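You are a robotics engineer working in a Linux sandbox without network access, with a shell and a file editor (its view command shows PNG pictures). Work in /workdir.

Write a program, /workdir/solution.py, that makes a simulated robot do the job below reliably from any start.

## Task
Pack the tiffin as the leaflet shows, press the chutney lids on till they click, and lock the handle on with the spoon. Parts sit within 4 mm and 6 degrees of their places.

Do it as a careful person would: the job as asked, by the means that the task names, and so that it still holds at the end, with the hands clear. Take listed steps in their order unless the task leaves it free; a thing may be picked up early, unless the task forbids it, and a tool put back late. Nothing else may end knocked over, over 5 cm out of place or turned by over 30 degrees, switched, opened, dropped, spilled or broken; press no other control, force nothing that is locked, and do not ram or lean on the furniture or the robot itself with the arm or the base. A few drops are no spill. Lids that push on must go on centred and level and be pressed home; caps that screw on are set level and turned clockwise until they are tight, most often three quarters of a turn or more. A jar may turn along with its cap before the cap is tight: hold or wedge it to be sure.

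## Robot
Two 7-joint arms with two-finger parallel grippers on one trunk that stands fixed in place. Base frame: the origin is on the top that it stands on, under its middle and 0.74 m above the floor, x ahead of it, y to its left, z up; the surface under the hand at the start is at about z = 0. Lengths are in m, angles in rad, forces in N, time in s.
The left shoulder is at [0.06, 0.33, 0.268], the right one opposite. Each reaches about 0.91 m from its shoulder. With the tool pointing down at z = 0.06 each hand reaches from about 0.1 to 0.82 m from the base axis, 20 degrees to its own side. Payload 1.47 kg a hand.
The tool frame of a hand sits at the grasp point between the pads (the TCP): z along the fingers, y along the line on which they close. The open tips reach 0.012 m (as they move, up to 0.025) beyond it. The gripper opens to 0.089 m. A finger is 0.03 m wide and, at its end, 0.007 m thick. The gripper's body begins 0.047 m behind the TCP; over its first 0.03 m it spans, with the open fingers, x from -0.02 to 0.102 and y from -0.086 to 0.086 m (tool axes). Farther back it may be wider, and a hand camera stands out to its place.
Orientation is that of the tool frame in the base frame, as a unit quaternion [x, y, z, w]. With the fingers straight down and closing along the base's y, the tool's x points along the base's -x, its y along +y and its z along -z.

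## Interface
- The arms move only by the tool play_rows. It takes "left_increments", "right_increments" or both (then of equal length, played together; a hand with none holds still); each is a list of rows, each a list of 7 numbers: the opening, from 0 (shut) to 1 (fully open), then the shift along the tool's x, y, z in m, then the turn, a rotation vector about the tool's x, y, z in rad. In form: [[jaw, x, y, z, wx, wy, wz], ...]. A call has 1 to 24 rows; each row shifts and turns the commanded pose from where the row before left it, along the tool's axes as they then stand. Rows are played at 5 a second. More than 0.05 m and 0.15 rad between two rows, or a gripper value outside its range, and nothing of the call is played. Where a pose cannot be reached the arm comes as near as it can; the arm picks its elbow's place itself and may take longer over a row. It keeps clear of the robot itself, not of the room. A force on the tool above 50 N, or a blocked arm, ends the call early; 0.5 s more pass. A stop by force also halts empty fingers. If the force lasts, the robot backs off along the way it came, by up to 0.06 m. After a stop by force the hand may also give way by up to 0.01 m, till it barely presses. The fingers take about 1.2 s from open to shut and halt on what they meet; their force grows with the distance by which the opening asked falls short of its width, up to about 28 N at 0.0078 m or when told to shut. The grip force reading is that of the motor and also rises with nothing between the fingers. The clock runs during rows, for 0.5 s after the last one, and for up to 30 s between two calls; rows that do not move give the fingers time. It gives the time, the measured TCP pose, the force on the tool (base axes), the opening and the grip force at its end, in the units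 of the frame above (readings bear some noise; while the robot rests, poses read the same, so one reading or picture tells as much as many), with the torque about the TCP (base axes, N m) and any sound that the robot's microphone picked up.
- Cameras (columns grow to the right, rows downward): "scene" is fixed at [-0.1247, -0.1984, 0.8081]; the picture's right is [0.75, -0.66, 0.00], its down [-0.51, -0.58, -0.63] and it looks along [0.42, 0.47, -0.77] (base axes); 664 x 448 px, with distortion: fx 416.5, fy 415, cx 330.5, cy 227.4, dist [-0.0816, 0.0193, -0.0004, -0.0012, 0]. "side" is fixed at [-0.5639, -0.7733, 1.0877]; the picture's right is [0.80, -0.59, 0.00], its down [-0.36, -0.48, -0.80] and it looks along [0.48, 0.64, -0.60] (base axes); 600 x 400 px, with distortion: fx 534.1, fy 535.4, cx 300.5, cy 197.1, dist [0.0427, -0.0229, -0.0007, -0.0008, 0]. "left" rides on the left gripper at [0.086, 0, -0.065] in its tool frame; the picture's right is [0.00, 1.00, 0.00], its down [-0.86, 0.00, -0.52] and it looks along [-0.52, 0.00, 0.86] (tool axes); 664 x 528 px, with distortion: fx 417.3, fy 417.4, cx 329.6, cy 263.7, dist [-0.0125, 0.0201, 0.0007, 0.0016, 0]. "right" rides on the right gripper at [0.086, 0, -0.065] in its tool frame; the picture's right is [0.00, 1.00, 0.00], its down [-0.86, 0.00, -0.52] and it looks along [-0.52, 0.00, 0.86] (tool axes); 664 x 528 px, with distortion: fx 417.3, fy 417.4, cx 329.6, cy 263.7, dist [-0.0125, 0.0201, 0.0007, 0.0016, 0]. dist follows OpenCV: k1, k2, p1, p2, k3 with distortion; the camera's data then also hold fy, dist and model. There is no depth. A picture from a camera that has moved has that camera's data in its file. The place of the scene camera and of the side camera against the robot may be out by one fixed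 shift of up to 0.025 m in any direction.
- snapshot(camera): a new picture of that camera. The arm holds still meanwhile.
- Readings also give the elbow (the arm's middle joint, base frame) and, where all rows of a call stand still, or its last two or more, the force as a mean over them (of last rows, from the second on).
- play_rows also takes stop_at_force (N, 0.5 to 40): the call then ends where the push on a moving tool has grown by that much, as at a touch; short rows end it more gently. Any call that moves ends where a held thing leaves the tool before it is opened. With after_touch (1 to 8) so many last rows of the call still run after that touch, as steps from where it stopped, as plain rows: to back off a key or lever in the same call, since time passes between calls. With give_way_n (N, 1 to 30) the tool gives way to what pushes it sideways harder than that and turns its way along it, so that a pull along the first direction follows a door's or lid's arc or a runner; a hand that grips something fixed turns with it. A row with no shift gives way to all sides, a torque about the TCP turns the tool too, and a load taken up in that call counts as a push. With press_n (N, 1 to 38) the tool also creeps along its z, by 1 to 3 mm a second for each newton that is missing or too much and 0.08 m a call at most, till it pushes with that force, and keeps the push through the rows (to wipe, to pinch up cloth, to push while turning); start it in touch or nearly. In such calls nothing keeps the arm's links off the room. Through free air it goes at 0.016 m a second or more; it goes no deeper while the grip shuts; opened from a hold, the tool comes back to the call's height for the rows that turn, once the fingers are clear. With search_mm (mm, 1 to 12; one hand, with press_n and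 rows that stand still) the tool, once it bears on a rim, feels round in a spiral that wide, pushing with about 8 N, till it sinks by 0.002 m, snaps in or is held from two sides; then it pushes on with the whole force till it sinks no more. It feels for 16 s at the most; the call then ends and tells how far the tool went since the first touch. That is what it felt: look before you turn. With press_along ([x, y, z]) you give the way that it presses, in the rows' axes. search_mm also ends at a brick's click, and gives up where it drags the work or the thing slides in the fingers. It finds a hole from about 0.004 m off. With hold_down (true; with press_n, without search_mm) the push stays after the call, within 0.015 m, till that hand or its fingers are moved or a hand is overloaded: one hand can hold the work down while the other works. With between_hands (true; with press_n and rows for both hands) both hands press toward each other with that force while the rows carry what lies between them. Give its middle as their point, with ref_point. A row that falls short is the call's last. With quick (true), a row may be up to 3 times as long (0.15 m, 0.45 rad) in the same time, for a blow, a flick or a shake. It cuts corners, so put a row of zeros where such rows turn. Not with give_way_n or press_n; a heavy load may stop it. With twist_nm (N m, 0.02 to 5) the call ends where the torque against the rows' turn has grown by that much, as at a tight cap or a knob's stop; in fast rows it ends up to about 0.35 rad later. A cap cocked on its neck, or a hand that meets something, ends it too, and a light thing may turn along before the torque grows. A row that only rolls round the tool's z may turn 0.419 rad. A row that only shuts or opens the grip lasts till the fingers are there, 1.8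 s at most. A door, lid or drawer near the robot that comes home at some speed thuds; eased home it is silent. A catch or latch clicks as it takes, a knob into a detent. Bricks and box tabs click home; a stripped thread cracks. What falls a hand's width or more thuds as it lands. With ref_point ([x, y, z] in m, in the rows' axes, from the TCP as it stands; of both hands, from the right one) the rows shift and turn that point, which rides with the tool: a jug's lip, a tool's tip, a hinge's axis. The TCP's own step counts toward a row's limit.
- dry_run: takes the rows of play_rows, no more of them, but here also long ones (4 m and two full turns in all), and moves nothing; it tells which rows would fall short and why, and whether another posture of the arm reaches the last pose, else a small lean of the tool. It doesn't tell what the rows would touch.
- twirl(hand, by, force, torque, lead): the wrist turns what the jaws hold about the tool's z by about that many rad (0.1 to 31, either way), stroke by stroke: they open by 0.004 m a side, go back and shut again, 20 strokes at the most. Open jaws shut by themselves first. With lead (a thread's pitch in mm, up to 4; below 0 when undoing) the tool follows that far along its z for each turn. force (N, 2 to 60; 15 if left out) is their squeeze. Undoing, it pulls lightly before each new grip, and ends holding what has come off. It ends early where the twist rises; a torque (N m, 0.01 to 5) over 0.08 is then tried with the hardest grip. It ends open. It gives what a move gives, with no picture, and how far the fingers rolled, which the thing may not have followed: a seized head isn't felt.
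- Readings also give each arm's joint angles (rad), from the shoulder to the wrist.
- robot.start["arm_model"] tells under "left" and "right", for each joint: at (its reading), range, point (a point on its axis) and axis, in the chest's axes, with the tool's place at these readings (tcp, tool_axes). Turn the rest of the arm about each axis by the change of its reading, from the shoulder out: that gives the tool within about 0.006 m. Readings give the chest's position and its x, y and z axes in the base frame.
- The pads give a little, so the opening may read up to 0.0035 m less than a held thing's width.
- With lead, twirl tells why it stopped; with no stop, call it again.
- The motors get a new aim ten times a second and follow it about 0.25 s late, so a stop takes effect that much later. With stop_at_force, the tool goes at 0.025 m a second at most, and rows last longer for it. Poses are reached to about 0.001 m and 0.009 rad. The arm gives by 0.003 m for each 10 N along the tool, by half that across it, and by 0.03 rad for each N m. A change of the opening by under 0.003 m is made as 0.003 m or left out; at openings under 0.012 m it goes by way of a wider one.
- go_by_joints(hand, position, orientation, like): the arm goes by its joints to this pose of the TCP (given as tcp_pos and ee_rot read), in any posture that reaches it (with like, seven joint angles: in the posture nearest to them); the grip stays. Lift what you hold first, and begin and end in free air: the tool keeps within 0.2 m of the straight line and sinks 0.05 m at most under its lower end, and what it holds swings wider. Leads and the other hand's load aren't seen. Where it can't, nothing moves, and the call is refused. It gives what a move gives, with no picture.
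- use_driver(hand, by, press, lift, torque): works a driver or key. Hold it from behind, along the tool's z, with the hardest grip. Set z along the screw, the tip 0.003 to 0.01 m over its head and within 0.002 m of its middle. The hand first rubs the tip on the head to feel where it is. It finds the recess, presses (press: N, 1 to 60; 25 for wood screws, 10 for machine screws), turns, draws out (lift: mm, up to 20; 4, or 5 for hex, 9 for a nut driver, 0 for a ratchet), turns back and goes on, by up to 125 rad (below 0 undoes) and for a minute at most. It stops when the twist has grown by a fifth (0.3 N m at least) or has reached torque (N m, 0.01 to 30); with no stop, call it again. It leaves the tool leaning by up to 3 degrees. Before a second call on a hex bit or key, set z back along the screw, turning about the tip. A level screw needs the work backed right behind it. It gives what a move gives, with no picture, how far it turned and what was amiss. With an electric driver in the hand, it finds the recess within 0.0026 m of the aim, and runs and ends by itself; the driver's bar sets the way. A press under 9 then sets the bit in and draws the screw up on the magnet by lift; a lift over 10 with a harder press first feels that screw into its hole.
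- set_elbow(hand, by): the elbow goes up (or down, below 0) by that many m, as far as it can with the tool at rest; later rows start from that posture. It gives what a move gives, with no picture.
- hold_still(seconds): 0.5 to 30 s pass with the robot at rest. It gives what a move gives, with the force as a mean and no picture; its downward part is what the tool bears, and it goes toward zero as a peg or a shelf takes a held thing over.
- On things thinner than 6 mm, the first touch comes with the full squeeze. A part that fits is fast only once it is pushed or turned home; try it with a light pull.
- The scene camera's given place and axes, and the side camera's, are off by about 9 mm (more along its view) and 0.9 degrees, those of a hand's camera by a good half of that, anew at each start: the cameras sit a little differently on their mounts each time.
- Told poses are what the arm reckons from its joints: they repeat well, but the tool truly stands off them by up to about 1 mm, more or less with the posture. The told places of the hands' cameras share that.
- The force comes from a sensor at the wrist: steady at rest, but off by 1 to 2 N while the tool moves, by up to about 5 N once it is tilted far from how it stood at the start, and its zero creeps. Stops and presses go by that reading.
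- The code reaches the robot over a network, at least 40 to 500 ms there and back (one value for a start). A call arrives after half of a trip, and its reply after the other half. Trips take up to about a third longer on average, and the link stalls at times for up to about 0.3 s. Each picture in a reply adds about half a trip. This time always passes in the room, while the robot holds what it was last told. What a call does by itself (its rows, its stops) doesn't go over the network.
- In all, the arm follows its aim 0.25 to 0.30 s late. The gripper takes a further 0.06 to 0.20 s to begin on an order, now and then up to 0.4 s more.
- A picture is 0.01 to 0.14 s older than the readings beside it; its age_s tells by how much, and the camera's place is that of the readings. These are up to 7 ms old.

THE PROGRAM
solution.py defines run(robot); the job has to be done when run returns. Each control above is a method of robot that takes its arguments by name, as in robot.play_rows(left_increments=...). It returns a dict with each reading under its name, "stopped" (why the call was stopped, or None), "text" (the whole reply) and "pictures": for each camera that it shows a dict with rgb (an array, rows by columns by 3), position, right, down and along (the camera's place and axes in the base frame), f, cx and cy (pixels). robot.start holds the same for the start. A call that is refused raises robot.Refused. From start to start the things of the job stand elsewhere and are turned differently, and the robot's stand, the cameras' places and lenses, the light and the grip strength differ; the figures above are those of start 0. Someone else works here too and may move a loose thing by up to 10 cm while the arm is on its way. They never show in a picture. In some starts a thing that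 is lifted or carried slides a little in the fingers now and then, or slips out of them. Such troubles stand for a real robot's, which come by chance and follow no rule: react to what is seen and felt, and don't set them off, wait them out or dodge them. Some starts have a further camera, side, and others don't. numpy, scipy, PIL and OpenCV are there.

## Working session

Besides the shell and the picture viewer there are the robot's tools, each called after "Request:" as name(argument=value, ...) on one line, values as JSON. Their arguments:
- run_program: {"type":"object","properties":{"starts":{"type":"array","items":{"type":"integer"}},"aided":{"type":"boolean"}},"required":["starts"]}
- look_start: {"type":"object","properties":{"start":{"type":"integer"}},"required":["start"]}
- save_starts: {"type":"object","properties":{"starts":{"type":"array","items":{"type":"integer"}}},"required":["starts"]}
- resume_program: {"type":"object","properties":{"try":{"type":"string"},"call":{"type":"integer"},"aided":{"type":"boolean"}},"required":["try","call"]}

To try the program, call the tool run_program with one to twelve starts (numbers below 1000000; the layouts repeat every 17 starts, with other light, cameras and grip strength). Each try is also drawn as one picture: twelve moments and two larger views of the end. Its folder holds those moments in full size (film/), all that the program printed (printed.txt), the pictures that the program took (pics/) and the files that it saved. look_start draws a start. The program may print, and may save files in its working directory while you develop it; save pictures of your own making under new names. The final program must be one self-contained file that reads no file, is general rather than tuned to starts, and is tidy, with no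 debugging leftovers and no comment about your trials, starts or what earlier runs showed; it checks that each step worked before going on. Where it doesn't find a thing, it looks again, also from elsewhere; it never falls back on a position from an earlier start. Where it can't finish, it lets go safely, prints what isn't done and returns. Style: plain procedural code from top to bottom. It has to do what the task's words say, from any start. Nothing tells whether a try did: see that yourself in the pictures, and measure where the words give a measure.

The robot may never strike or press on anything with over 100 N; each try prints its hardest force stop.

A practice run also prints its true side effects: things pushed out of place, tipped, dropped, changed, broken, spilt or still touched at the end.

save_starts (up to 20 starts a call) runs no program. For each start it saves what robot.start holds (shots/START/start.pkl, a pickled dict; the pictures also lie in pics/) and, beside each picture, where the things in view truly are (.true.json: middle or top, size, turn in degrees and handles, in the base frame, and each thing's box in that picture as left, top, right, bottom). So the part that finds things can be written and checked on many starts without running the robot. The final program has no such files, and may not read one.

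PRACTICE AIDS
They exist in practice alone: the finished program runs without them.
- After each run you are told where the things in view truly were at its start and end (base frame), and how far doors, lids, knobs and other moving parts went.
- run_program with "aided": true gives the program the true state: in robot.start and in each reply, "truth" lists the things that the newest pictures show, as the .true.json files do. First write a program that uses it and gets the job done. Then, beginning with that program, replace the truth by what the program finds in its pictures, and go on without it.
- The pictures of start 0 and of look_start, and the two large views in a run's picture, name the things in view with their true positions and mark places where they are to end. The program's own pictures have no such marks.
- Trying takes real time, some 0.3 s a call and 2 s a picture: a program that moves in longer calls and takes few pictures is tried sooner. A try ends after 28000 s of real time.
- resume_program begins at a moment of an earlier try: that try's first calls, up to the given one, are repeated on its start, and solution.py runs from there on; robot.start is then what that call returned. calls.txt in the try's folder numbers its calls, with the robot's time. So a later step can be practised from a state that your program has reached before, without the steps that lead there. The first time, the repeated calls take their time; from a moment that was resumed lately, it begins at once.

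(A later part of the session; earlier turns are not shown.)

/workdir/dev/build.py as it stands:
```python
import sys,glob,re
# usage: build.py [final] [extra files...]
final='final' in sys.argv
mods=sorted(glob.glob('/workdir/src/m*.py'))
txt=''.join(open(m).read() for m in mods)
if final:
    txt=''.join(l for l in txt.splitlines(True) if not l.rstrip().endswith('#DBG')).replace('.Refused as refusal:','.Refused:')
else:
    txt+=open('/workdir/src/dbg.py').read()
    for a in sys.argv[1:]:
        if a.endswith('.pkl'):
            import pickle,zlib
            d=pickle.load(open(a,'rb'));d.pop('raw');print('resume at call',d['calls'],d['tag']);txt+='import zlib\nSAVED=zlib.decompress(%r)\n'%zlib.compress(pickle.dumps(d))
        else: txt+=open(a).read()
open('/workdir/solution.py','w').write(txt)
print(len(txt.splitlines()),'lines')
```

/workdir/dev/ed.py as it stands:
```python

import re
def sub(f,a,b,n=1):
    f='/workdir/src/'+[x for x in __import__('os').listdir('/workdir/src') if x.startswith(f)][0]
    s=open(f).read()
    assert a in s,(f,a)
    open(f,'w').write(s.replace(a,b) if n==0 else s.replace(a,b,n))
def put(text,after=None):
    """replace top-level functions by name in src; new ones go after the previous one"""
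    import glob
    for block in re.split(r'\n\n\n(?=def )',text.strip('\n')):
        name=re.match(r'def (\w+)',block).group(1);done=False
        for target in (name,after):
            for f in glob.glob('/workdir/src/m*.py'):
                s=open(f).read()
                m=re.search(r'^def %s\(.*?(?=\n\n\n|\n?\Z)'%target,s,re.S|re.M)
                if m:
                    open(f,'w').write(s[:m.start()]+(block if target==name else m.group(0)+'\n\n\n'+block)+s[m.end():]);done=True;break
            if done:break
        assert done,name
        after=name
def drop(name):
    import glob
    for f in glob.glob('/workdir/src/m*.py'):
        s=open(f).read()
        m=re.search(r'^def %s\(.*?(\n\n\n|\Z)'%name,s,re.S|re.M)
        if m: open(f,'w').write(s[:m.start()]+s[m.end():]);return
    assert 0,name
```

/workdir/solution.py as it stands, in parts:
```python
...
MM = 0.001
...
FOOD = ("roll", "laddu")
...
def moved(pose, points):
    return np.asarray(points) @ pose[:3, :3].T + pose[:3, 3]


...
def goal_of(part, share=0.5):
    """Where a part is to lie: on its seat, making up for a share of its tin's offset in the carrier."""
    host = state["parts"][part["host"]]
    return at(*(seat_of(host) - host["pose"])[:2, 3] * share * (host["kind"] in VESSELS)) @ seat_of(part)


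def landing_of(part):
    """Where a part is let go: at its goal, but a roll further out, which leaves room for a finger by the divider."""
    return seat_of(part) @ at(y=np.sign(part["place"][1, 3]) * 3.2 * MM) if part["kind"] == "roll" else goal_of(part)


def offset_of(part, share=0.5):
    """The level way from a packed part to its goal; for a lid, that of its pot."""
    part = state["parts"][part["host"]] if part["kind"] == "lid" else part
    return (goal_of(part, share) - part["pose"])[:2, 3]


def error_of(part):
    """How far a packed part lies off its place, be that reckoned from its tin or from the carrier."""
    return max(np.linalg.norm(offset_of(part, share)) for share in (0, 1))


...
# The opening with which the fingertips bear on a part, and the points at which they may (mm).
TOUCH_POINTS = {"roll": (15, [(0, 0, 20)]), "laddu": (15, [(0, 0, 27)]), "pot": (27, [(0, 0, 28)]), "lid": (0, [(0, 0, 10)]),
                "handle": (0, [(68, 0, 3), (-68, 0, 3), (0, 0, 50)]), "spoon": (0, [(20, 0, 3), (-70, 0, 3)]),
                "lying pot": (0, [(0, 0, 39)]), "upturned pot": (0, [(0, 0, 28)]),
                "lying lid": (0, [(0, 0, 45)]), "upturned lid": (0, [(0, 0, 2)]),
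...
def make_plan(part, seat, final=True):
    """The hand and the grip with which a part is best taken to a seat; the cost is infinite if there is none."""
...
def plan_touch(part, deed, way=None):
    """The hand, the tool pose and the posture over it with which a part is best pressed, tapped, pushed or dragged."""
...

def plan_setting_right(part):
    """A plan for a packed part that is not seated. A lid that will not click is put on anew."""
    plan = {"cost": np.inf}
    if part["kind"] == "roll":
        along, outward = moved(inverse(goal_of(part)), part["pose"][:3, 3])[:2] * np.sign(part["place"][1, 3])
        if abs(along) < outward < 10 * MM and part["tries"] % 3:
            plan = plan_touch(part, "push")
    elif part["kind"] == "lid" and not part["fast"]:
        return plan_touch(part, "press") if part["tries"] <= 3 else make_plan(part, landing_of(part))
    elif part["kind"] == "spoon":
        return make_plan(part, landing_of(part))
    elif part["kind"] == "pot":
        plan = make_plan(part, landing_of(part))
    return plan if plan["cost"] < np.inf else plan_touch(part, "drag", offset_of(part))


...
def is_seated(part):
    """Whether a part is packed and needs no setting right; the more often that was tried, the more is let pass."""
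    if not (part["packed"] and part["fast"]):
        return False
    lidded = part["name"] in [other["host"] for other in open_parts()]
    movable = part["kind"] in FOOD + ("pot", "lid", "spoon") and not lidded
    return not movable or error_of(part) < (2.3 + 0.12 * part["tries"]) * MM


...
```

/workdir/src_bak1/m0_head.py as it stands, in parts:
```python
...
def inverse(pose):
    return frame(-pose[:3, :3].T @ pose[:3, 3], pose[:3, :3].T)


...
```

Request:
resume_program(try="083_start119", call=281, aided=true)

```text
start 119: the program ran to its end; ended at 1222 s after 319 calls; force stops 0; side effects: none; picture: runs/087_start119/film.png
truly, at the start (base frame, m): tiffin carrier middle [0.254, 0.364, 0.09], turned -90.0 degrees; two-part tiffin tin middle [0.098, 0.518, 0.025], turned 175.0 degrees; two-part tiffin tin middle [0.176, 0.673, 0.025], turned -169.0 degrees; four-part tiffin tin middle [0.386, 0.739, 0.025], turned 137.0 degrees; shallow tiffin cover middle [0.396, 0.47, 0.009], turned -89.0 degrees; carrying handle middle [0.411, 0.322, 0.025], turned -2.0 degrees; locking spoon middle [0.45, 0.132, 0.019], turned -87.0 degrees; cheela roll middle [0.236, 0.238, 0.015], turned -4.0 degrees; cheela roll middle [0.234, 0.178, 0.015], turned 1.0 degrees; laddu middle [0.2, 0.121, 0.019], turned 88.0 degrees; laddu middle [0.197, 0.059, 0.019], turned 158.0 degrees; laddu middle [0.262, 0.118, 0.019], turned -132.0 degrees; laddu middle [0.259, 0.056, 0.019], turned -62.0 degrees; mint chutney pot middle [0.124, -0.072, 0.014], turned -138.0 degrees; tomato chutney pot middle [0.381, 0.17, 0.014], turned 24.0 degrees; chutney pot lid middle [0.628, 0.04, 0.005], turned 91.0 degrees
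truly, at the end (base frame, m): tiffin carrier middle [0.253, 0.364, 0.09], turned -89.0 degrees; two-part tiffin tin middle [0.252, 0.365, 0.029], turned 91.0 degrees; two-part tiffin tin middle [0.176, 0.673, 0.025], turned -169.0 degrees; four-part tiffin tin middle [0.386, 0.739, 0.025], turned 137.0 degrees; shallow tiffin cover middle [0.396, 0.47, 0.009], turned -89.0 degrees; carrying handle middle [0.411, 0.322, 0.025], turned -2.0 degrees; locking spoon middle [0.45, 0.132, 0.019], turned -87.0 degrees; cheela roll middle [0.232, 0.365, 0.021], turned -88.0 degrees; cheela roll middle [0.272, 0.366, 0.021], turned 90.0 degrees; laddu middle [0.2, 0.121, 0.019], turned 88.0 degrees; laddu middle [0.197, 0.059, 0.019], turned 158.0 degrees; laddu middle [0.262, 0.118, 0.019], turned -132.0 degrees; laddu middle [0.259, 0.056, 0.019], turned -62.0 degrees; mint chutney pot middle [0.124, -0.072, 0.014], turned -138.0 degrees; tomato chutney pot middle [0.381, 0.17, 0.014], turned 24.0 degrees; chutney pot lid middle [0.628, 0.04, 0.005], turned 91.0 degrees
bias [ 0.0001 -0.0006]
[660] [ -1.1 -22.    0.7] want [1.1 3.5] got [ 0.4  1.1 -0.3] miss 2.5 ang 0 cost 4.6 t0 True
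[708] [-1.5 18.4 -0.2] want [1.6 4.2] got [0.7 2.3 0. ] miss 2.1 ang 18 cost 7.0 t0 True
[764] [ -0.6 -20.9   0.6] want [0.7 2.2] got [ 0.2  2.3 -0.1] miss 0.5 ang 0 cost 5.0 t0 True
[815] [-0.7 20.7 -0.4] want [ 0.9 -1.5] got [ 0.8 -0.4 -0.2] miss 1.0 ang 0 cost 3.6 t0 True
[867] [ -0.5 -18.5   0.5] want [ 0.5 -3.3] got [ 0.2 -1.5  0.3] miss 1.9 ang 18 cost 9.6 t0 True
[915] [-0.1 20.2 -0.3] want [0.  2.3] got [ 0.8  0.4 -0. ] miss 2.1 ang 0 cost 3.9 t0 True
[968] [ -0.4 -20.    1.1] want [ 0.5 -2. ] got [0.  0.8 0.2] miss 2.9 ang 0 cost 5.9 t0 True
[1015] [ 0.8 20.5 -0.3] want [-0.7 -1.3] got [-0.7 -0.9 -0.5] miss 0.4 ang 0 cost 3.7 t0 True
[1068] [ -0.4 -19.2   1.3] want [ 0.5 -2.8] got [-1.1  0.9 -0.2] miss 4.0 ang 6 cost 7.9 t0 True
[1119] [ 0.1 19.2 -0.8] want [-0.1  2.9] got [-0.4  1.3  0.3] miss 1.6 ang 6 cost 5.0 t0 True
[1172] [ -1.6 -18.3   0.6] want [ 2.2 -4.3] got [ 1.7 -2.1  1. ] miss 2.3 ang 18 cost 10.2 t0 True
[1222] [-0.4 20.6 -0.5] want [ 0.9 -1.9] got [ 0.2 -1.8  0.3] miss 0.7 ang 0 cost 3.4 t0 True
```

```bash
cd /workdir; cat > /tmp/e.py <<'EOF'
exec(open('dev/ed.py').read())
sub('m9','''    return not movable or error_of(part) < (2.3 + 0.12 * part["tries"]) * MM''','''    return not movable or error_of(part) < ((2.0 if part["kind"] in FOOD else 2.3) + 0.15 * part["tries"]) * MM''')
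put('''def plan_setting_right(part):
    """A plan for a packed part that is not seated. A lid that will not click is put on anew."""
    plan = {"cost": np.inf}
    if not part["fast"]:
        return plan_touch(part, "press") if part["tries"] <= 3 else make_plan(part, landing_of(part))
    if part["kind"] == "spoon":
        return make_plan(part, landing_of(part))
    if part["kind"] == "pot":
        plan = make_plan(part, landing_of(part))
    if part["kind"] == "roll" and part["tries"] % 3:
        along, outward = moved(inverse(goal_of(part)), part["pose"][:3, 3])[:2] * np.sign(part["place"][1, 3])
        if abs(along) < outward < 10 * MM:
            plan = plan_touch(part, "push")
    return plan if plan["cost"] < np.inf else plan_touch(part, "drag", offset_of(part))''')
sub('m8','''"pot": (27, [(0, 0, 28)]), "lid": (0, [(0, 0, 10)]),
                "handle": (0, [(68, 0, 3), (-68, 0, 3), (0, 0, 50)]), "spoon": (0, [(20, 0, 3), (-70, 0, 3)]),''','''"pot": (27, [(0, 0, 28)]),
                "lid": (0, [(0, 0, 10)]), "handle": (0, [(68, 0, 3), (-68, 0, 3), (0, 0, 50)]),
                "spoon": (0, [(20, 0, 3), (-70, 0, 3)]),''')
EOF
python3 /tmp/e.py; python3 dev/build.py final; python3 dev/lint.py | grep -v "undefined top"; diff src_bak11/solution.py solution.py; rm -rf src_bak12; cp -r src src_bak12; cp solution.py src_bak12/solution.py; md5sum solution.py
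```

```text
2218 lines
unused [] twice []
long [] debug []
1248d1247
<     "packed laddu": grip(middle_grips(44.2, (6, -6, 10, -10)), 32.3, 27, 27, 32.3),
1256,1257c1255,1257
< TOUCH_POINTS = {"roll": (0, [(0, 0, 22)]), "laddu": (22, [(0, 0, 24)]), "pot": (27, [(0, 0, 28)]), "lid": (0, [(0, 0, 10)]),
<                 "handle": (0, [(68, 0, 3), (-68, 0, 3), (0, 0, 50)]), "spoon": (0, [(20, 0, 3), (-70, 0, 3)]),
---
> TOUCH_POINTS = {"roll": (15, [(0, 0, 20)]), "laddu": (15, [(0, 0, 27)]), "pot": (27, [(0, 0, 28)]),
>                 "lid": (0, [(0, 0, 10)]), "handle": (0, [(68, 0, 3), (-68, 0, 3), (0, 0, 50)]),
>                 "spoon": (0, [(20, 0, 3), (-70, 0, 3)]),
1342,1343d1341
<         if part["packed"] and part["kind"] == "laddu":
<             cost += 400 * abs(low[:3, 0] @ (seat_of(part) - part["pose"])[:3, 3])
1400c1398
<     both sides of a laddu's crown; on a packed lid, over its middle. Fingers that lean do so with their low edge.
---
>     both sides of the food's crown; on a packed lid, over its middle. Fingers that lean do so with their low edge.
1412c1410
<         manners += [(28, 0, -15)] + [(0, 40, 0), (0, -40, 0)] * (opening == 0 and kind not in FOOD)
---
>         manners += [(28, 0, -15)] + [(0, 40, 0), (0, -40, 0)] * (opening == 0)
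1427,1428c1425,1430
<     options = [(cost + crowding(moved(low, points), ignore), low, [raised(low, UPRIGHT_TOP + 0.04 - low[2, 3]), low])
<                for cost, low in touches]
---
>     # Dragged food rolls instead of sliding, unless one fingertip stands ahead of its crown and one behind.
>     rolling = np.zeros(2)
>     if deed == "drag" and part["kind"] in FOOD:
>         rolling = 2 * part["pose"][:2, 1] if part["kind"] == "roll" else way / np.linalg.norm(way)
>     options = [(cost + crowding(moved(low, points), ignore) + 6 * (low[:2, 0] @ rolling) ** 2, low,
>                 [raised(low, UPRIGHT_TOP + 0.04 - low[2, 3]), low]) for cost, low in touches]
1440c1442,1449
<     if part["kind"] == "roll":
---
>     plan = {"cost": np.inf}
>     if not part["fast"]:
>         return plan_touch(part, "press") if part["tries"] <= 3 else make_plan(part, landing_of(part))
>     if part["kind"] == "spoon":
>         return make_plan(part, landing_of(part))
>     if part["kind"] == "pot":
>         plan = make_plan(part, landing_of(part))
>     if part["kind"] == "roll" and part["tries"] % 3:
1442,1447c1451,1453
<         plan = plan_touch(part, "push") if abs(along) < outward < 10 * MM and part["tries"] % 3 else {"cost": np.inf}
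<         return plan if plan["cost"] < np.inf else plan_touch(part, "drag", offset_of(part))
<     if part["kind"] == "lid" and (part["fast"] or part["tries"] <= 3):
<         return plan_touch(part, "drag" if part["fast"] else "press", offset_of(part))
<     plan = make_plan(part, landing_of(part))
<     return plan_touch(part, "drag", offset_of(part)) if plan["cost"] == np.inf and part["kind"] in ("pot", "laddu") else plan
---
>         if abs(along) < outward < 10 * MM:
>             plan = plan_touch(part, "push")
>     return plan if plan["cost"] < np.inf else plan_touch(part, "drag", offset_of(part))
1938,1943c1944,1945
<     """Takes a gripped part the last few millimetres to its seat. A laddu tends to roll, so every other time it is lifted."""
<     start, lifted = tool_now(hand), part["kind"] == "laddu" and part["tries"] % 2 == 1
<     lift = (2.2 if lifted else 0.5) * MM
<     goal = at(*offset_of(part), lift) @ start
<     if lifted:
<         glide(hand, raised(start, lift), 0.7 * MM, 2.5)
---
>     """Takes a gripped part the last few millimetres to its seat."""
>     goal = at(*offset_of(part), 0.5 * MM) @ tool_now(hand)
1945c1947
<         glide(hand, at(*shortfall(hand)[:2] * 0.7, 0.5 * MM - lift) @ goal, 0.7 * MM, 2.5)
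---
>         glide(hand, at(*shortfall(hand)[:2] * 0.7) @ goal, 0.7 * MM, 2.5)
1991c1993
<     """Bears lightly on the part that the shut fingers touch, and draws it along a level way."""
---
>     """Bears lightly on the part that the fingertips touch, and draws it along a level way."""
2045c2047
<     return not movable or error_of(part) < (2.3 + 0.12 * part["tries"]) * MM
---
>     return not movable or error_of(part) < ((2.0 if part["kind"] in FOOD else 2.3) + 0.15 * part["tries"]) * MM
2049c2051,2055
<     """Makes one attempt at getting a part to its place; False if there is no way left to try."""
---
>     """Makes one attempt at getting a part to its place; False if there is no way left to try.
> 
>     The hand that is to act measures the stack first. After its first measuring the plan is made anew.
>     """
>     measured = []
2054,2055c2060,2062
<         if state["measured by"] != plan["hand"] and plan["spot"] is None:
<             if not inspect_stack(plan["hand"]):
---
>         hand = plan["hand"]
>         if state["measured by"] != hand and plan["spot"] is None:
>             if not inspect_stack(hand):
2057,2058c2064,2068
<         elif "low" in plan:
<             if take_over(plan["hand"]) and touch(part, plan):
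---
>             if hand not in measured:
>                 measured.append(hand)
>                 continue
>         if "low" in plan:
>             if take_over(hand) and touch(part, plan):
2060c2070
<         elif take_over(plan["hand"]) and rehearse(part, plan):
---
>         elif take_over(hand) and rehearse(part, plan):
5bf05b740172405ccf55f847045f1ddb  solution.py
```

```bash
cd /workdir; md5sum solution.py src_bak12/solution.py src_bak11/solution.py; wc solution.py; cat dev/judge.py; ls runs 2>/dev/null | tail -5; ls
```

```text
5bf05b740172405ccf55f847045f1ddb  solution.py
5bf05b740172405ccf55f847045f1ddb  src_bak12/solution.py
6cec887fe1f0b6c78e789d8aaa56f15f  src_bak11/solution.py
  2218  14322 109934 solution.py
import sys,numpy as np
# line: start cx cy yaw|kind x y;...  (mm, base frame); prints each part's offset from its nearest place in the carrier
P={'t':[(0,0)],'r':[(0,19),(0,-19)],'p':[(0,28.5),(0,-28.5)],'l':[(a,b) for a in(22,-22) for b in(22,-22)],'s':[(15.7,0),(-15.7,0)]}
for l in sys.stdin:
    if '|' not in l:continue
    h,b=l.split('|');n,x,y,w=h.split();w=np.radians(float(w));R=np.array([[np.cos(w),np.sin(w)],[-np.sin(w),np.cos(w)]]);o=[]
    for it in b.split(';'):
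        k,u,v=it.split();q=R@(float(u)-float(x),float(v)-float(y));o.append((k,np.linalg.norm(q-P[k],axis=1).min()))
    print(n,'worst %.1f'%max(d for _,d in o),' '.join('%s%.1f'%a for a in o))
083_start121
084_start116
085_start116
086_start119
087_start119
dev
pics
runs
shots
solution.py
src
src_bak1
src_bak10
src_bak11
src_bak12
src_bak2
src_bak3
src_bak4
src_bak5
src_bak6
src_bak7
src_bak8
src_bak9
start0
t1.py
t10.py
t11.py
t12.py
t2.py
t3.py
t4.py
t5.py
t6.py
t7.py
t8.py
t9.py
```

```bash
cd /workdir/runs; for d in 082_* 083_*; do echo $d $(stat -c '%y' $d | cut -c1-19) first: $(ls -tr $d/pics | head -1 | xargs -I{} stat -c '%y' $d/pics/{} | cut -c12-19) last: $(ls -t $d/pics | head -1 | xargs -I{} stat -c '%y' $d/pics/{} | cut -c12-19); done; nproc
```

```text
082_start104 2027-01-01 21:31:37 first: 00:00:00 last: 00:00:00
082_start105 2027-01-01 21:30:38 first: 00:00:00 last: 00:00:00
082_start106 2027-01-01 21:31:40 first: 00:00:00 last: 00:00:00
082_start107 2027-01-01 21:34:47 first: 00:00:00 last: 00:00:00
082_start108 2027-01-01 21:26:02 first: 00:00:00 last: 00:00:00
082_start109 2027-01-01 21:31:35 first: 00:00:00 last: 00:00:00
082_start110 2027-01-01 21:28:05 first: 00:00:00 last: 00:00:00
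082_start111 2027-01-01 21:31:35 first: 00:00:00 last: 00:00:00
083_start112 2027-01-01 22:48:07 first: 00:00:00 last: 00:00:00
083_start113 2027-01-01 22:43:46 first: 00:00:00 last: 00:00:00
083_start114 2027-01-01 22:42:31 first: 00:00:00 last: 00:00:00
083_start115 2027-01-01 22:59:17 first: 00:00:00 last: 00:00:00
083_start116 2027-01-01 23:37:01 first: 00:00:00 last: 00:00:00
083_start117 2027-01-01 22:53:18 first: 00:00:00 last: 00:00:00
083_start118 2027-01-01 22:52:20 first: 00:00:00 last: 00:00:00
083_start119 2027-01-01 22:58:56 first: 00:00:00 last: 00:00:00
083_start120 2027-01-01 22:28:31 first: 00:00:00 last: 00:00:00
083_start121 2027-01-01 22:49:09 first: 00:00:00 last: 00:00:00
2
```

Request:
run_program(starts=[122,123,124,125,126])

```text
start 122: the program ran to its end; ended at 2580 s after 1266 calls; force stops 0; side effects: none; picture: runs/088_start122/film.png
truly, at the start (base frame, m): tiffin carrier middle [0.295, 0.005, 0.09], turned -87.0 degrees; two-part tiffin tin middle [0.228, 0.185, 0.025], turned 71.0 degrees; two-part tiffin tin middle [0.217, 0.373, 0.025], turned 118.0 degrees; four-part tiffin tin middle [0.5, 0.365, 0.025], turned -94.0 degrees; shallow tiffin cover middle [0.436, 0.17, 0.009], turned -79.0 degrees; carrying handle middle [0.459, -0.034, 0.025], turned 2.0 degrees; locking spoon middle [0.489, -0.243, 0.019], turned -89.0 degrees; cheela roll middle [0.322, -0.167, 0.015], turned -1.0 degrees; cheela roll middle [0.323, -0.227, 0.015], turned 4.0 degrees; laddu middle [0.293, -0.287, 0.019], turned 91.0 degrees; laddu middle [0.293, -0.349, 0.019], turned 161.0 degrees; laddu middle [0.355, -0.286, 0.019], turned -129.0 degrees; laddu middle [0.355, -0.348, 0.019], turned -59.0 degrees;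 mint chutney pot middle [0.436, -0.15, 0.014], turned 88.0 degrees; tomato chutney pot middle [0.085, -0.205, 0.014], turned -88.0 degrees; chutney pot lid middle [0.582, -0.243, 0.005], turned -152.0 degrees
truly, at the end (base frame, m): tiffin carrier middle [0.292, 0.007, 0.09], turned -88.0 degrees; two-part tiffin tin middle [0.292, 0.008, 0.029], turned -88.0 degrees; two-part tiffin tin middle [0.291, 0.008, 0.073], turned 92.0 degrees; four-part tiffin tin middle [0.292, 0.008, 0.117], turned 93.0 degrees; shallow tiffin cover middle [0.293, 0.009, 0.145], turned -88.0 degrees; carrying handle middle [0.293, 0.008, 0.178], turned -88.0 degrees; locking spoon middle [0.293, -0.008, 0.161], turned -88.0 degrees; cheela roll middle [0.312, 0.008, 0.021], turned 93.0 degrees; cheela roll middle [0.273, 0.007, 0.021], turned 92.0 degrees; laddu middle [0.314, 0.03, 0.112], turned -42.0 degrees; laddu middle [0.272, -0.016, 0.112], turned -89.0 degrees; laddu middle [0.318, -0.014, 0.112], turned -30.0 degrees; laddu middle [0.27, 0.028, 0.112], turned -82.0 degrees; mint chutney pot middle [0.264, 0.007, 0.068], turned -45.0 degrees; tomato chutney pot middle [0.319, 0.008, 0.068], turned 64.0 degrees; chutney pot lid middle [0.264, 0.007, 0.08], turned 124.0 degrees
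The tiffin is packed and locked.

start 123: the program ran to its end; ended at 2450 s after 1166 calls; force stops 0; side effects: none; picture: runs/088_start123/film.png
truly, at the start (base frame, m): tiffin carrier middle [0.132, 0.089, 0.09], turned 10.0 degrees; two-part tiffin tin middle [0.249, 0.271, 0.025], turned -104.0 degrees; two-part tiffin tin middle [0.144, 0.485, 0.025], turned -116.0 degrees; four-part tiffin tin middle [0.371, 0.441, 0.025], turned 7.0 degrees; shallow tiffin cover middle [0.407, 0.268, 0.009], turned -95.0 degrees; carrying handle middle [0.316, 0.126, 0.025], turned -5.0 degrees; locking spoon middle [0.459, -0.131, 0.019], turned -90.0 degrees; cheela roll middle [0.216, -0.062, 0.015], turned 12.0 degrees; cheela roll middle [0.23, -0.12, 0.015], turned 17.0 degrees; laddu middle [0.214, -0.185, 0.019], turned 104.0 degrees; laddu middle [0.229, -0.245, 0.019], turned 174.0 degrees; laddu middle [0.275, -0.17, 0.019], turned -116.0 degrees; laddu middle [0.289, -0.23, 0.019], turned -46.0 degrees; mint chutney pot middle [0.383, -0.095, 0.014], turned 86.0 degrees; tomato chutney pot middle [0.558, -0.273, 0.014], turned 1.0 degrees; chutney pot lid middle [0.407, 0.009, 0.005], turned 103.0 degrees
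truly, at the end (base frame, m): tiffin carrier middle [0.132, 0.09, 0.09], turned 11.0 degrees; two-part tiffin tin middle [0.132, 0.09, 0.029], turned -169.0 degrees; two-part tiffin tin middle [0.132, 0.09, 0.073], turned 11.0 degrees; four-part tiffin tin middle [0.131, 0.09, 0.117], turned 11.0 degrees; shallow tiffin cover middle [0.132, 0.09, 0.145], turned 11.0 degrees; carrying handle middle [0.132, 0.09, 0.178], turned 11.0 degrees; locking spoon middle [0.147, 0.092, 0.161], turned 11.0 degrees; cheela roll middle [0.135, 0.07, 0.021], turned 11.0 degrees; cheela roll middle [0.127, 0.109, 0.021], turned 10.0 degrees; laddu middle [0.157, 0.072, 0.112], turned -137.0 degrees; laddu middle [0.107, 0.108, 0.112], turned 97.0 degrees; laddu middle [0.149, 0.115, 0.112], turned 65.0 degrees; laddu middle [0.115, 0.064, 0.112], turned 19.0 degrees; mint chutney pot middle [0.138, 0.061, 0.068], turned -52.0 degrees; tomato chutney pot middle [0.126, 0.118, 0.068], turned 147.0 degrees; chutney pot lid middle [0.138, 0.061, 0.08], turned 24.0 degrees
The tiffin is packed and locked.

start 124: the program ran to its end; ended at 2384 s after 1225 calls; force stops 0; side effects: none; picture: runs/088_start124/film.png
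truly, at the start (base frame, m): tiffin carrier middle [0.27, 0.11, 0.09], turned -83.0 degrees; two-part tiffin tin middle [0.213, 0.286, 0.025], turned -76.0 degrees; two-part tiffin tin middle [0.157, 0.48, 0.025], turned -7.0 degrees; four-part tiffin tin middle [0.468, 0.462, 0.025], turned 1.0 degrees; shallow tiffin cover middle [0.456, 0.273, 0.009], turned -99.0 degrees; carrying handle middle [0.446, 0.125, 0.025], turned -2.0 degrees; locking spoon middle [0.499, -0.137, 0.019], turned -93.0 degrees; cheela roll middle [0.198, -0.048, 0.015], turned -4.0 degrees; cheela roll middle [0.196, -0.108, 0.015], turned 1.0 degrees; laddu middle [0.163, -0.166, 0.019], turned 88.0 degrees; laddu middle [0.162, -0.228, 0.019], turned 158.0 degrees; laddu middle [0.225, -0.168, 0.019], turned -132.0 degrees; laddu middle [0.224, -0.23, 0.019], turned -62.0 degrees; mint chutney pot middle [0.34, -0.27, 0.014], turned 82.0 degrees; tomato chutney pot middle [0.542, -0.302, 0.014], turned 7.0 degrees; chutney pot lid middle [0.602, -0.163, 0.005], turned 96.0 degrees
truly, at the end (base frame, m): tiffin carrier middle [0.269, 0.11, 0.09], turned -82.0 degrees; two-part tiffin tin middle [0.269, 0.11, 0.029], turned -82.0 degrees; two-part tiffin tin middle [0.269, 0.11, 0.073], turned -82.0 degrees; four-part tiffin tin middle [0.27, 0.111, 0.117], turned 98.0 degrees; shallow tiffin cover middle [0.269, 0.111, 0.145], turned 99.0 degrees; carrying handle middle [0.269, 0.11, 0.178], turned 98.0 degrees; locking spoon middle [0.271, 0.095, 0.161], turned -82.0 degrees; cheela roll middle [0.289, 0.114, 0.021], turned -82.0 degrees; cheela roll middle [0.249, 0.107, 0.021], turned 97.0 degrees; laddu middle [0.251, 0.085, 0.112], turned 55.0 degrees; laddu middle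 [0.29, 0.135, 0.112], turned -31.0 degrees; laddu middle [0.244, 0.13, 0.112], turned 142.0 degrees; laddu middle [0.296, 0.092, 0.112], turned 2.0 degrees; mint chutney pot middle [0.241, 0.105, 0.068], turned 30.0 degrees; tomato chutney pot middle [0.298, 0.114, 0.068], turned 76.0 degrees; chutney pot lid middle [0.241, 0.105, 0.08], turned -121.0 degrees
The tiffin is packed and locked.

start 125: the program ran to its end; ended at 2086 s after 1091 calls; force stops 0; side effects: none; picture: runs/088_start125/film.png
truly, at the start (base frame, m): tiffin carrier middle [0.302, 0.028, 0.09], turned -90.0 degrees; two-part tiffin tin middle [0.295, 0.191, 0.025], turned -83.0 degrees; two-part tiffin tin middle [0.221, 0.397, 0.025], turned 75.0 degrees; four-part tiffin tin middle [0.45, 0.295, 0.025], turned -87.0 degrees; shallow tiffin cover middle [0.449, 0.105, 0.009], turned -84.0 degrees; carrying handle middle [0.464, -0.041, 0.025], turned 0.0 degrees; locking spoon middle [0.493, -0.269, 0.019], turned -96.0 degrees; cheela roll middle [0.299, -0.133, 0.015], turned -2.0 degrees; cheela roll middle [0.299, -0.193, 0.015], turned 3.0 degrees; laddu middle [0.268, -0.252, 0.019], turned 90.0 degrees; laddu middle [0.268, -0.314, 0.019], turned 160.0 degrees; laddu middle [0.33, -0.252, 0.019], turned -130.0 degrees; laddu middle [0.33, -0.314, 0.019], turned -60.0 degrees; mint chutney pot middle [0.156, 0.0, 0.014], turned 48.0 degrees; tomato chutney pot middle [0.424, -0.21, 0.014], turned 34.0 degrees; chutney pot lid middle [0.603, -0.352, 0.005], turned 105.0 degrees
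truly, at the end (base frame, m): tiffin carrier middle [0.301, 0.027, 0.09], turned -91.0 degrees; two-part tiffin tin middle [0.301, 0.027, 0.029], turned -92.0 degrees; two-part tiffin tin middle [0.302, 0.027, 0.073], turned 89.0 degrees; four-part tiffin tin middle [0.301, 0.026, 0.117], turned -91.0 degrees; shallow tiffin cover middle [0.3, 0.026, 0.145], turned -92.0 degrees; carrying handle middle [0.301, 0.027, 0.178], turned 89.0 degrees; locking spoon middle [0.3, 0.012, 0.161], turned -91.0 degrees; cheela roll middle [0.32, 0.027, 0.021], turned 89.0 degrees; cheela roll middle [0.281, 0.028, 0.021], turned -92.0 degrees; laddu middle [0.278, 0.004, 0.112], turned 157.0 degrees; laddu middle [0.323, 0.004, 0.112], turned -58.0 degrees; laddu middle [0.279, 0.049, 0.112], turned 133.0 degrees; laddu middle [0.324, 0.047, 0.112], turned -120.0 degrees; tomato chutney pot middle [0.33, 0.027, 0.068], turned -35.0 degrees; chutney pot lid middle [0.272, 0.027, 0.08], turned -46.0 degrees; chute cover middle [0.304, -0.976, 0.027], turned -90.0 degrees
The tiffin is packed and locked.

start 126: the program ran to its end; ended at 2600 s after 1243 calls; force stops 0; side effects: none; picture: runs/088_start126/film.png
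truly, at the start (base frame, m): tiffin carrier middle [0.294, -0.005, 0.09], turned -94.0 degrees; two-part tiffin tin middle [0.223, 0.166, 0.025], turned -107.0 degrees; two-part tiffin tin middle [0.306, 0.392, 0.025], turned 28.0 degrees; four-part tiffin tin middle [0.504, 0.359, 0.025], turned -87.0 degrees; shallow tiffin cover middle [0.432, 0.17, 0.009], turned -82.0 degrees; carrying handle middle [0.461, -0.025, 0.025], turned 4.0 degrees; locking spoon middle [0.51, -0.208, 0.019], turned -87.0 degrees; cheela roll middle [0.249, -0.174, 0.015], turned -6.0 degrees; cheela roll middle [0.245, -0.234, 0.015], turned -1.0 degrees; laddu middle [0.21, -0.29, 0.019], turned 86.0 degrees; laddu middle [0.206, -0.352, 0.019], turned 156.0 degrees; laddu middle [0.272, -0.295, 0.019], turned -134.0 degrees; laddu middle [0.268, -0.356, 0.019], turned -64.0 degrees; mint chutney pot middle [0.377, -0.206, 0.014], turned 87.0 degrees; tomato chutney pot middle [0.446, -0.14, 0.014], turned -43.0 degrees; chutney pot lid middle [0.361, -0.298, 0.005], turned 82.0 degrees
truly, at the end (base frame, m): tiffin carrier middle [0.289, -0.004, 0.09], turned -94.0 degrees; two-part tiffin tin middle [0.29, -0.005, 0.029], turned -94.0 degrees; two-part tiffin tin middle [0.29, -0.005, 0.073], turned 86.0 degrees; four-part tiffin tin middle [0.29, -0.005, 0.117], turned 86.0 degrees; shallow tiffin cover middle [0.29, -0.006, 0.145], turned -94.0 degrees; carrying handle middle [0.288, -0.004, 0.178], turned -94.0 degrees; locking spoon middle [0.288, -0.02, 0.161], turned -94.0 degrees; cheela roll middle [0.308, -0.006, 0.021], turned 86.0 degrees; cheela roll middle [0.27, -0.003, 0.021], turned -94.0 degrees; laddu middle [0.266, -0.025, 0.112], turned 149.0 degrees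; laddu middle [0.313, 0.015, 0.112], turned 122.0 degrees; laddu middle [0.269, 0.019, 0.112], turned 117.0 degrees; laddu middle [0.311, -0.028, 0.112], turned 2.0 degrees; mint chutney pot middle [0.26, -0.004, 0.068], turned 88.0 degrees; tomato chutney pot middle [0.317, -0.008, 0.068], turned -2.0 degrees; chutney pot lid middle [0.26, -0.004, 0.08], turned 48.0 degrees
The tiffin is packed and locked.
```

```bash
cd /workdir; python3 dev/judge.py <<'E'
122 292 7 -88|t 292 8;t 291 8;t 292 8;t 293 9;t 293 8;s 293 -8;r 312 8;r 273 7;l 314 30;l 272 -16;l 318 -14;l 270 28;p 264 7;p 319 8
123 132 90 11|t 132 90;t 131 90;s 147 92;r 135 70;r 127 109;l 157 72;l 107 108;l 149 115;l 115 64;p 138 61;p 126 118
124 269 110 -82|t 269 110;t 270 111;t 269 111;s 271 95;r 289 114;r 249 107;l 251 85;l 290 135;l 244 130;l 296 92;p 241 105;p 298 114
125 301 27 -91|t 301 27;t 302 27;t 301 26;t 300 26;s 300 12;r 320 27;r 281 28;l 278 4;l 323 4;l 279 49;l 324 47;p 330 27;p 272 27
126 289 -4 -94|t 290 -5;t 290 -6;t 288 -4;s 288 -20;r 308 -6;r 270 -3;l 266 -25;l 313 15;l 269 19;l 311 -28;p 260 -4;p 317 -8
E
```

```text
122 worst 3.3 t1.0 t1.4 t1.0 t2.2 t1.4 s0.8 r1.1 r0.7 l0.8 l1.2 l3.3 l0.8 p1.1 p1.5
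123 worst 1.5 t0.0 t1.0 s1.1 r1.5 r1.4 l1.0 l1.0 l0.9 l0.4 p1.2 p0.6
124 worst 2.3 t0.0 t1.4 t1.0 s0.6 r1.8 r1.2 l0.7 l2.3 l1.3 l2.3 p1.1 p0.8
125 worst 1.7 t0.0 t1.0 t1.0 t1.4 s1.0 r0.3 r1.2 l1.5 l0.7 l0.5 l1.7 p0.7 p0.7
126 worst 2.2 t1.4 t2.2 t1.0 s0.4 r0.7 r0.3 l0.8 l1.5 l0.6 l1.7 p2.1 p2.1
```

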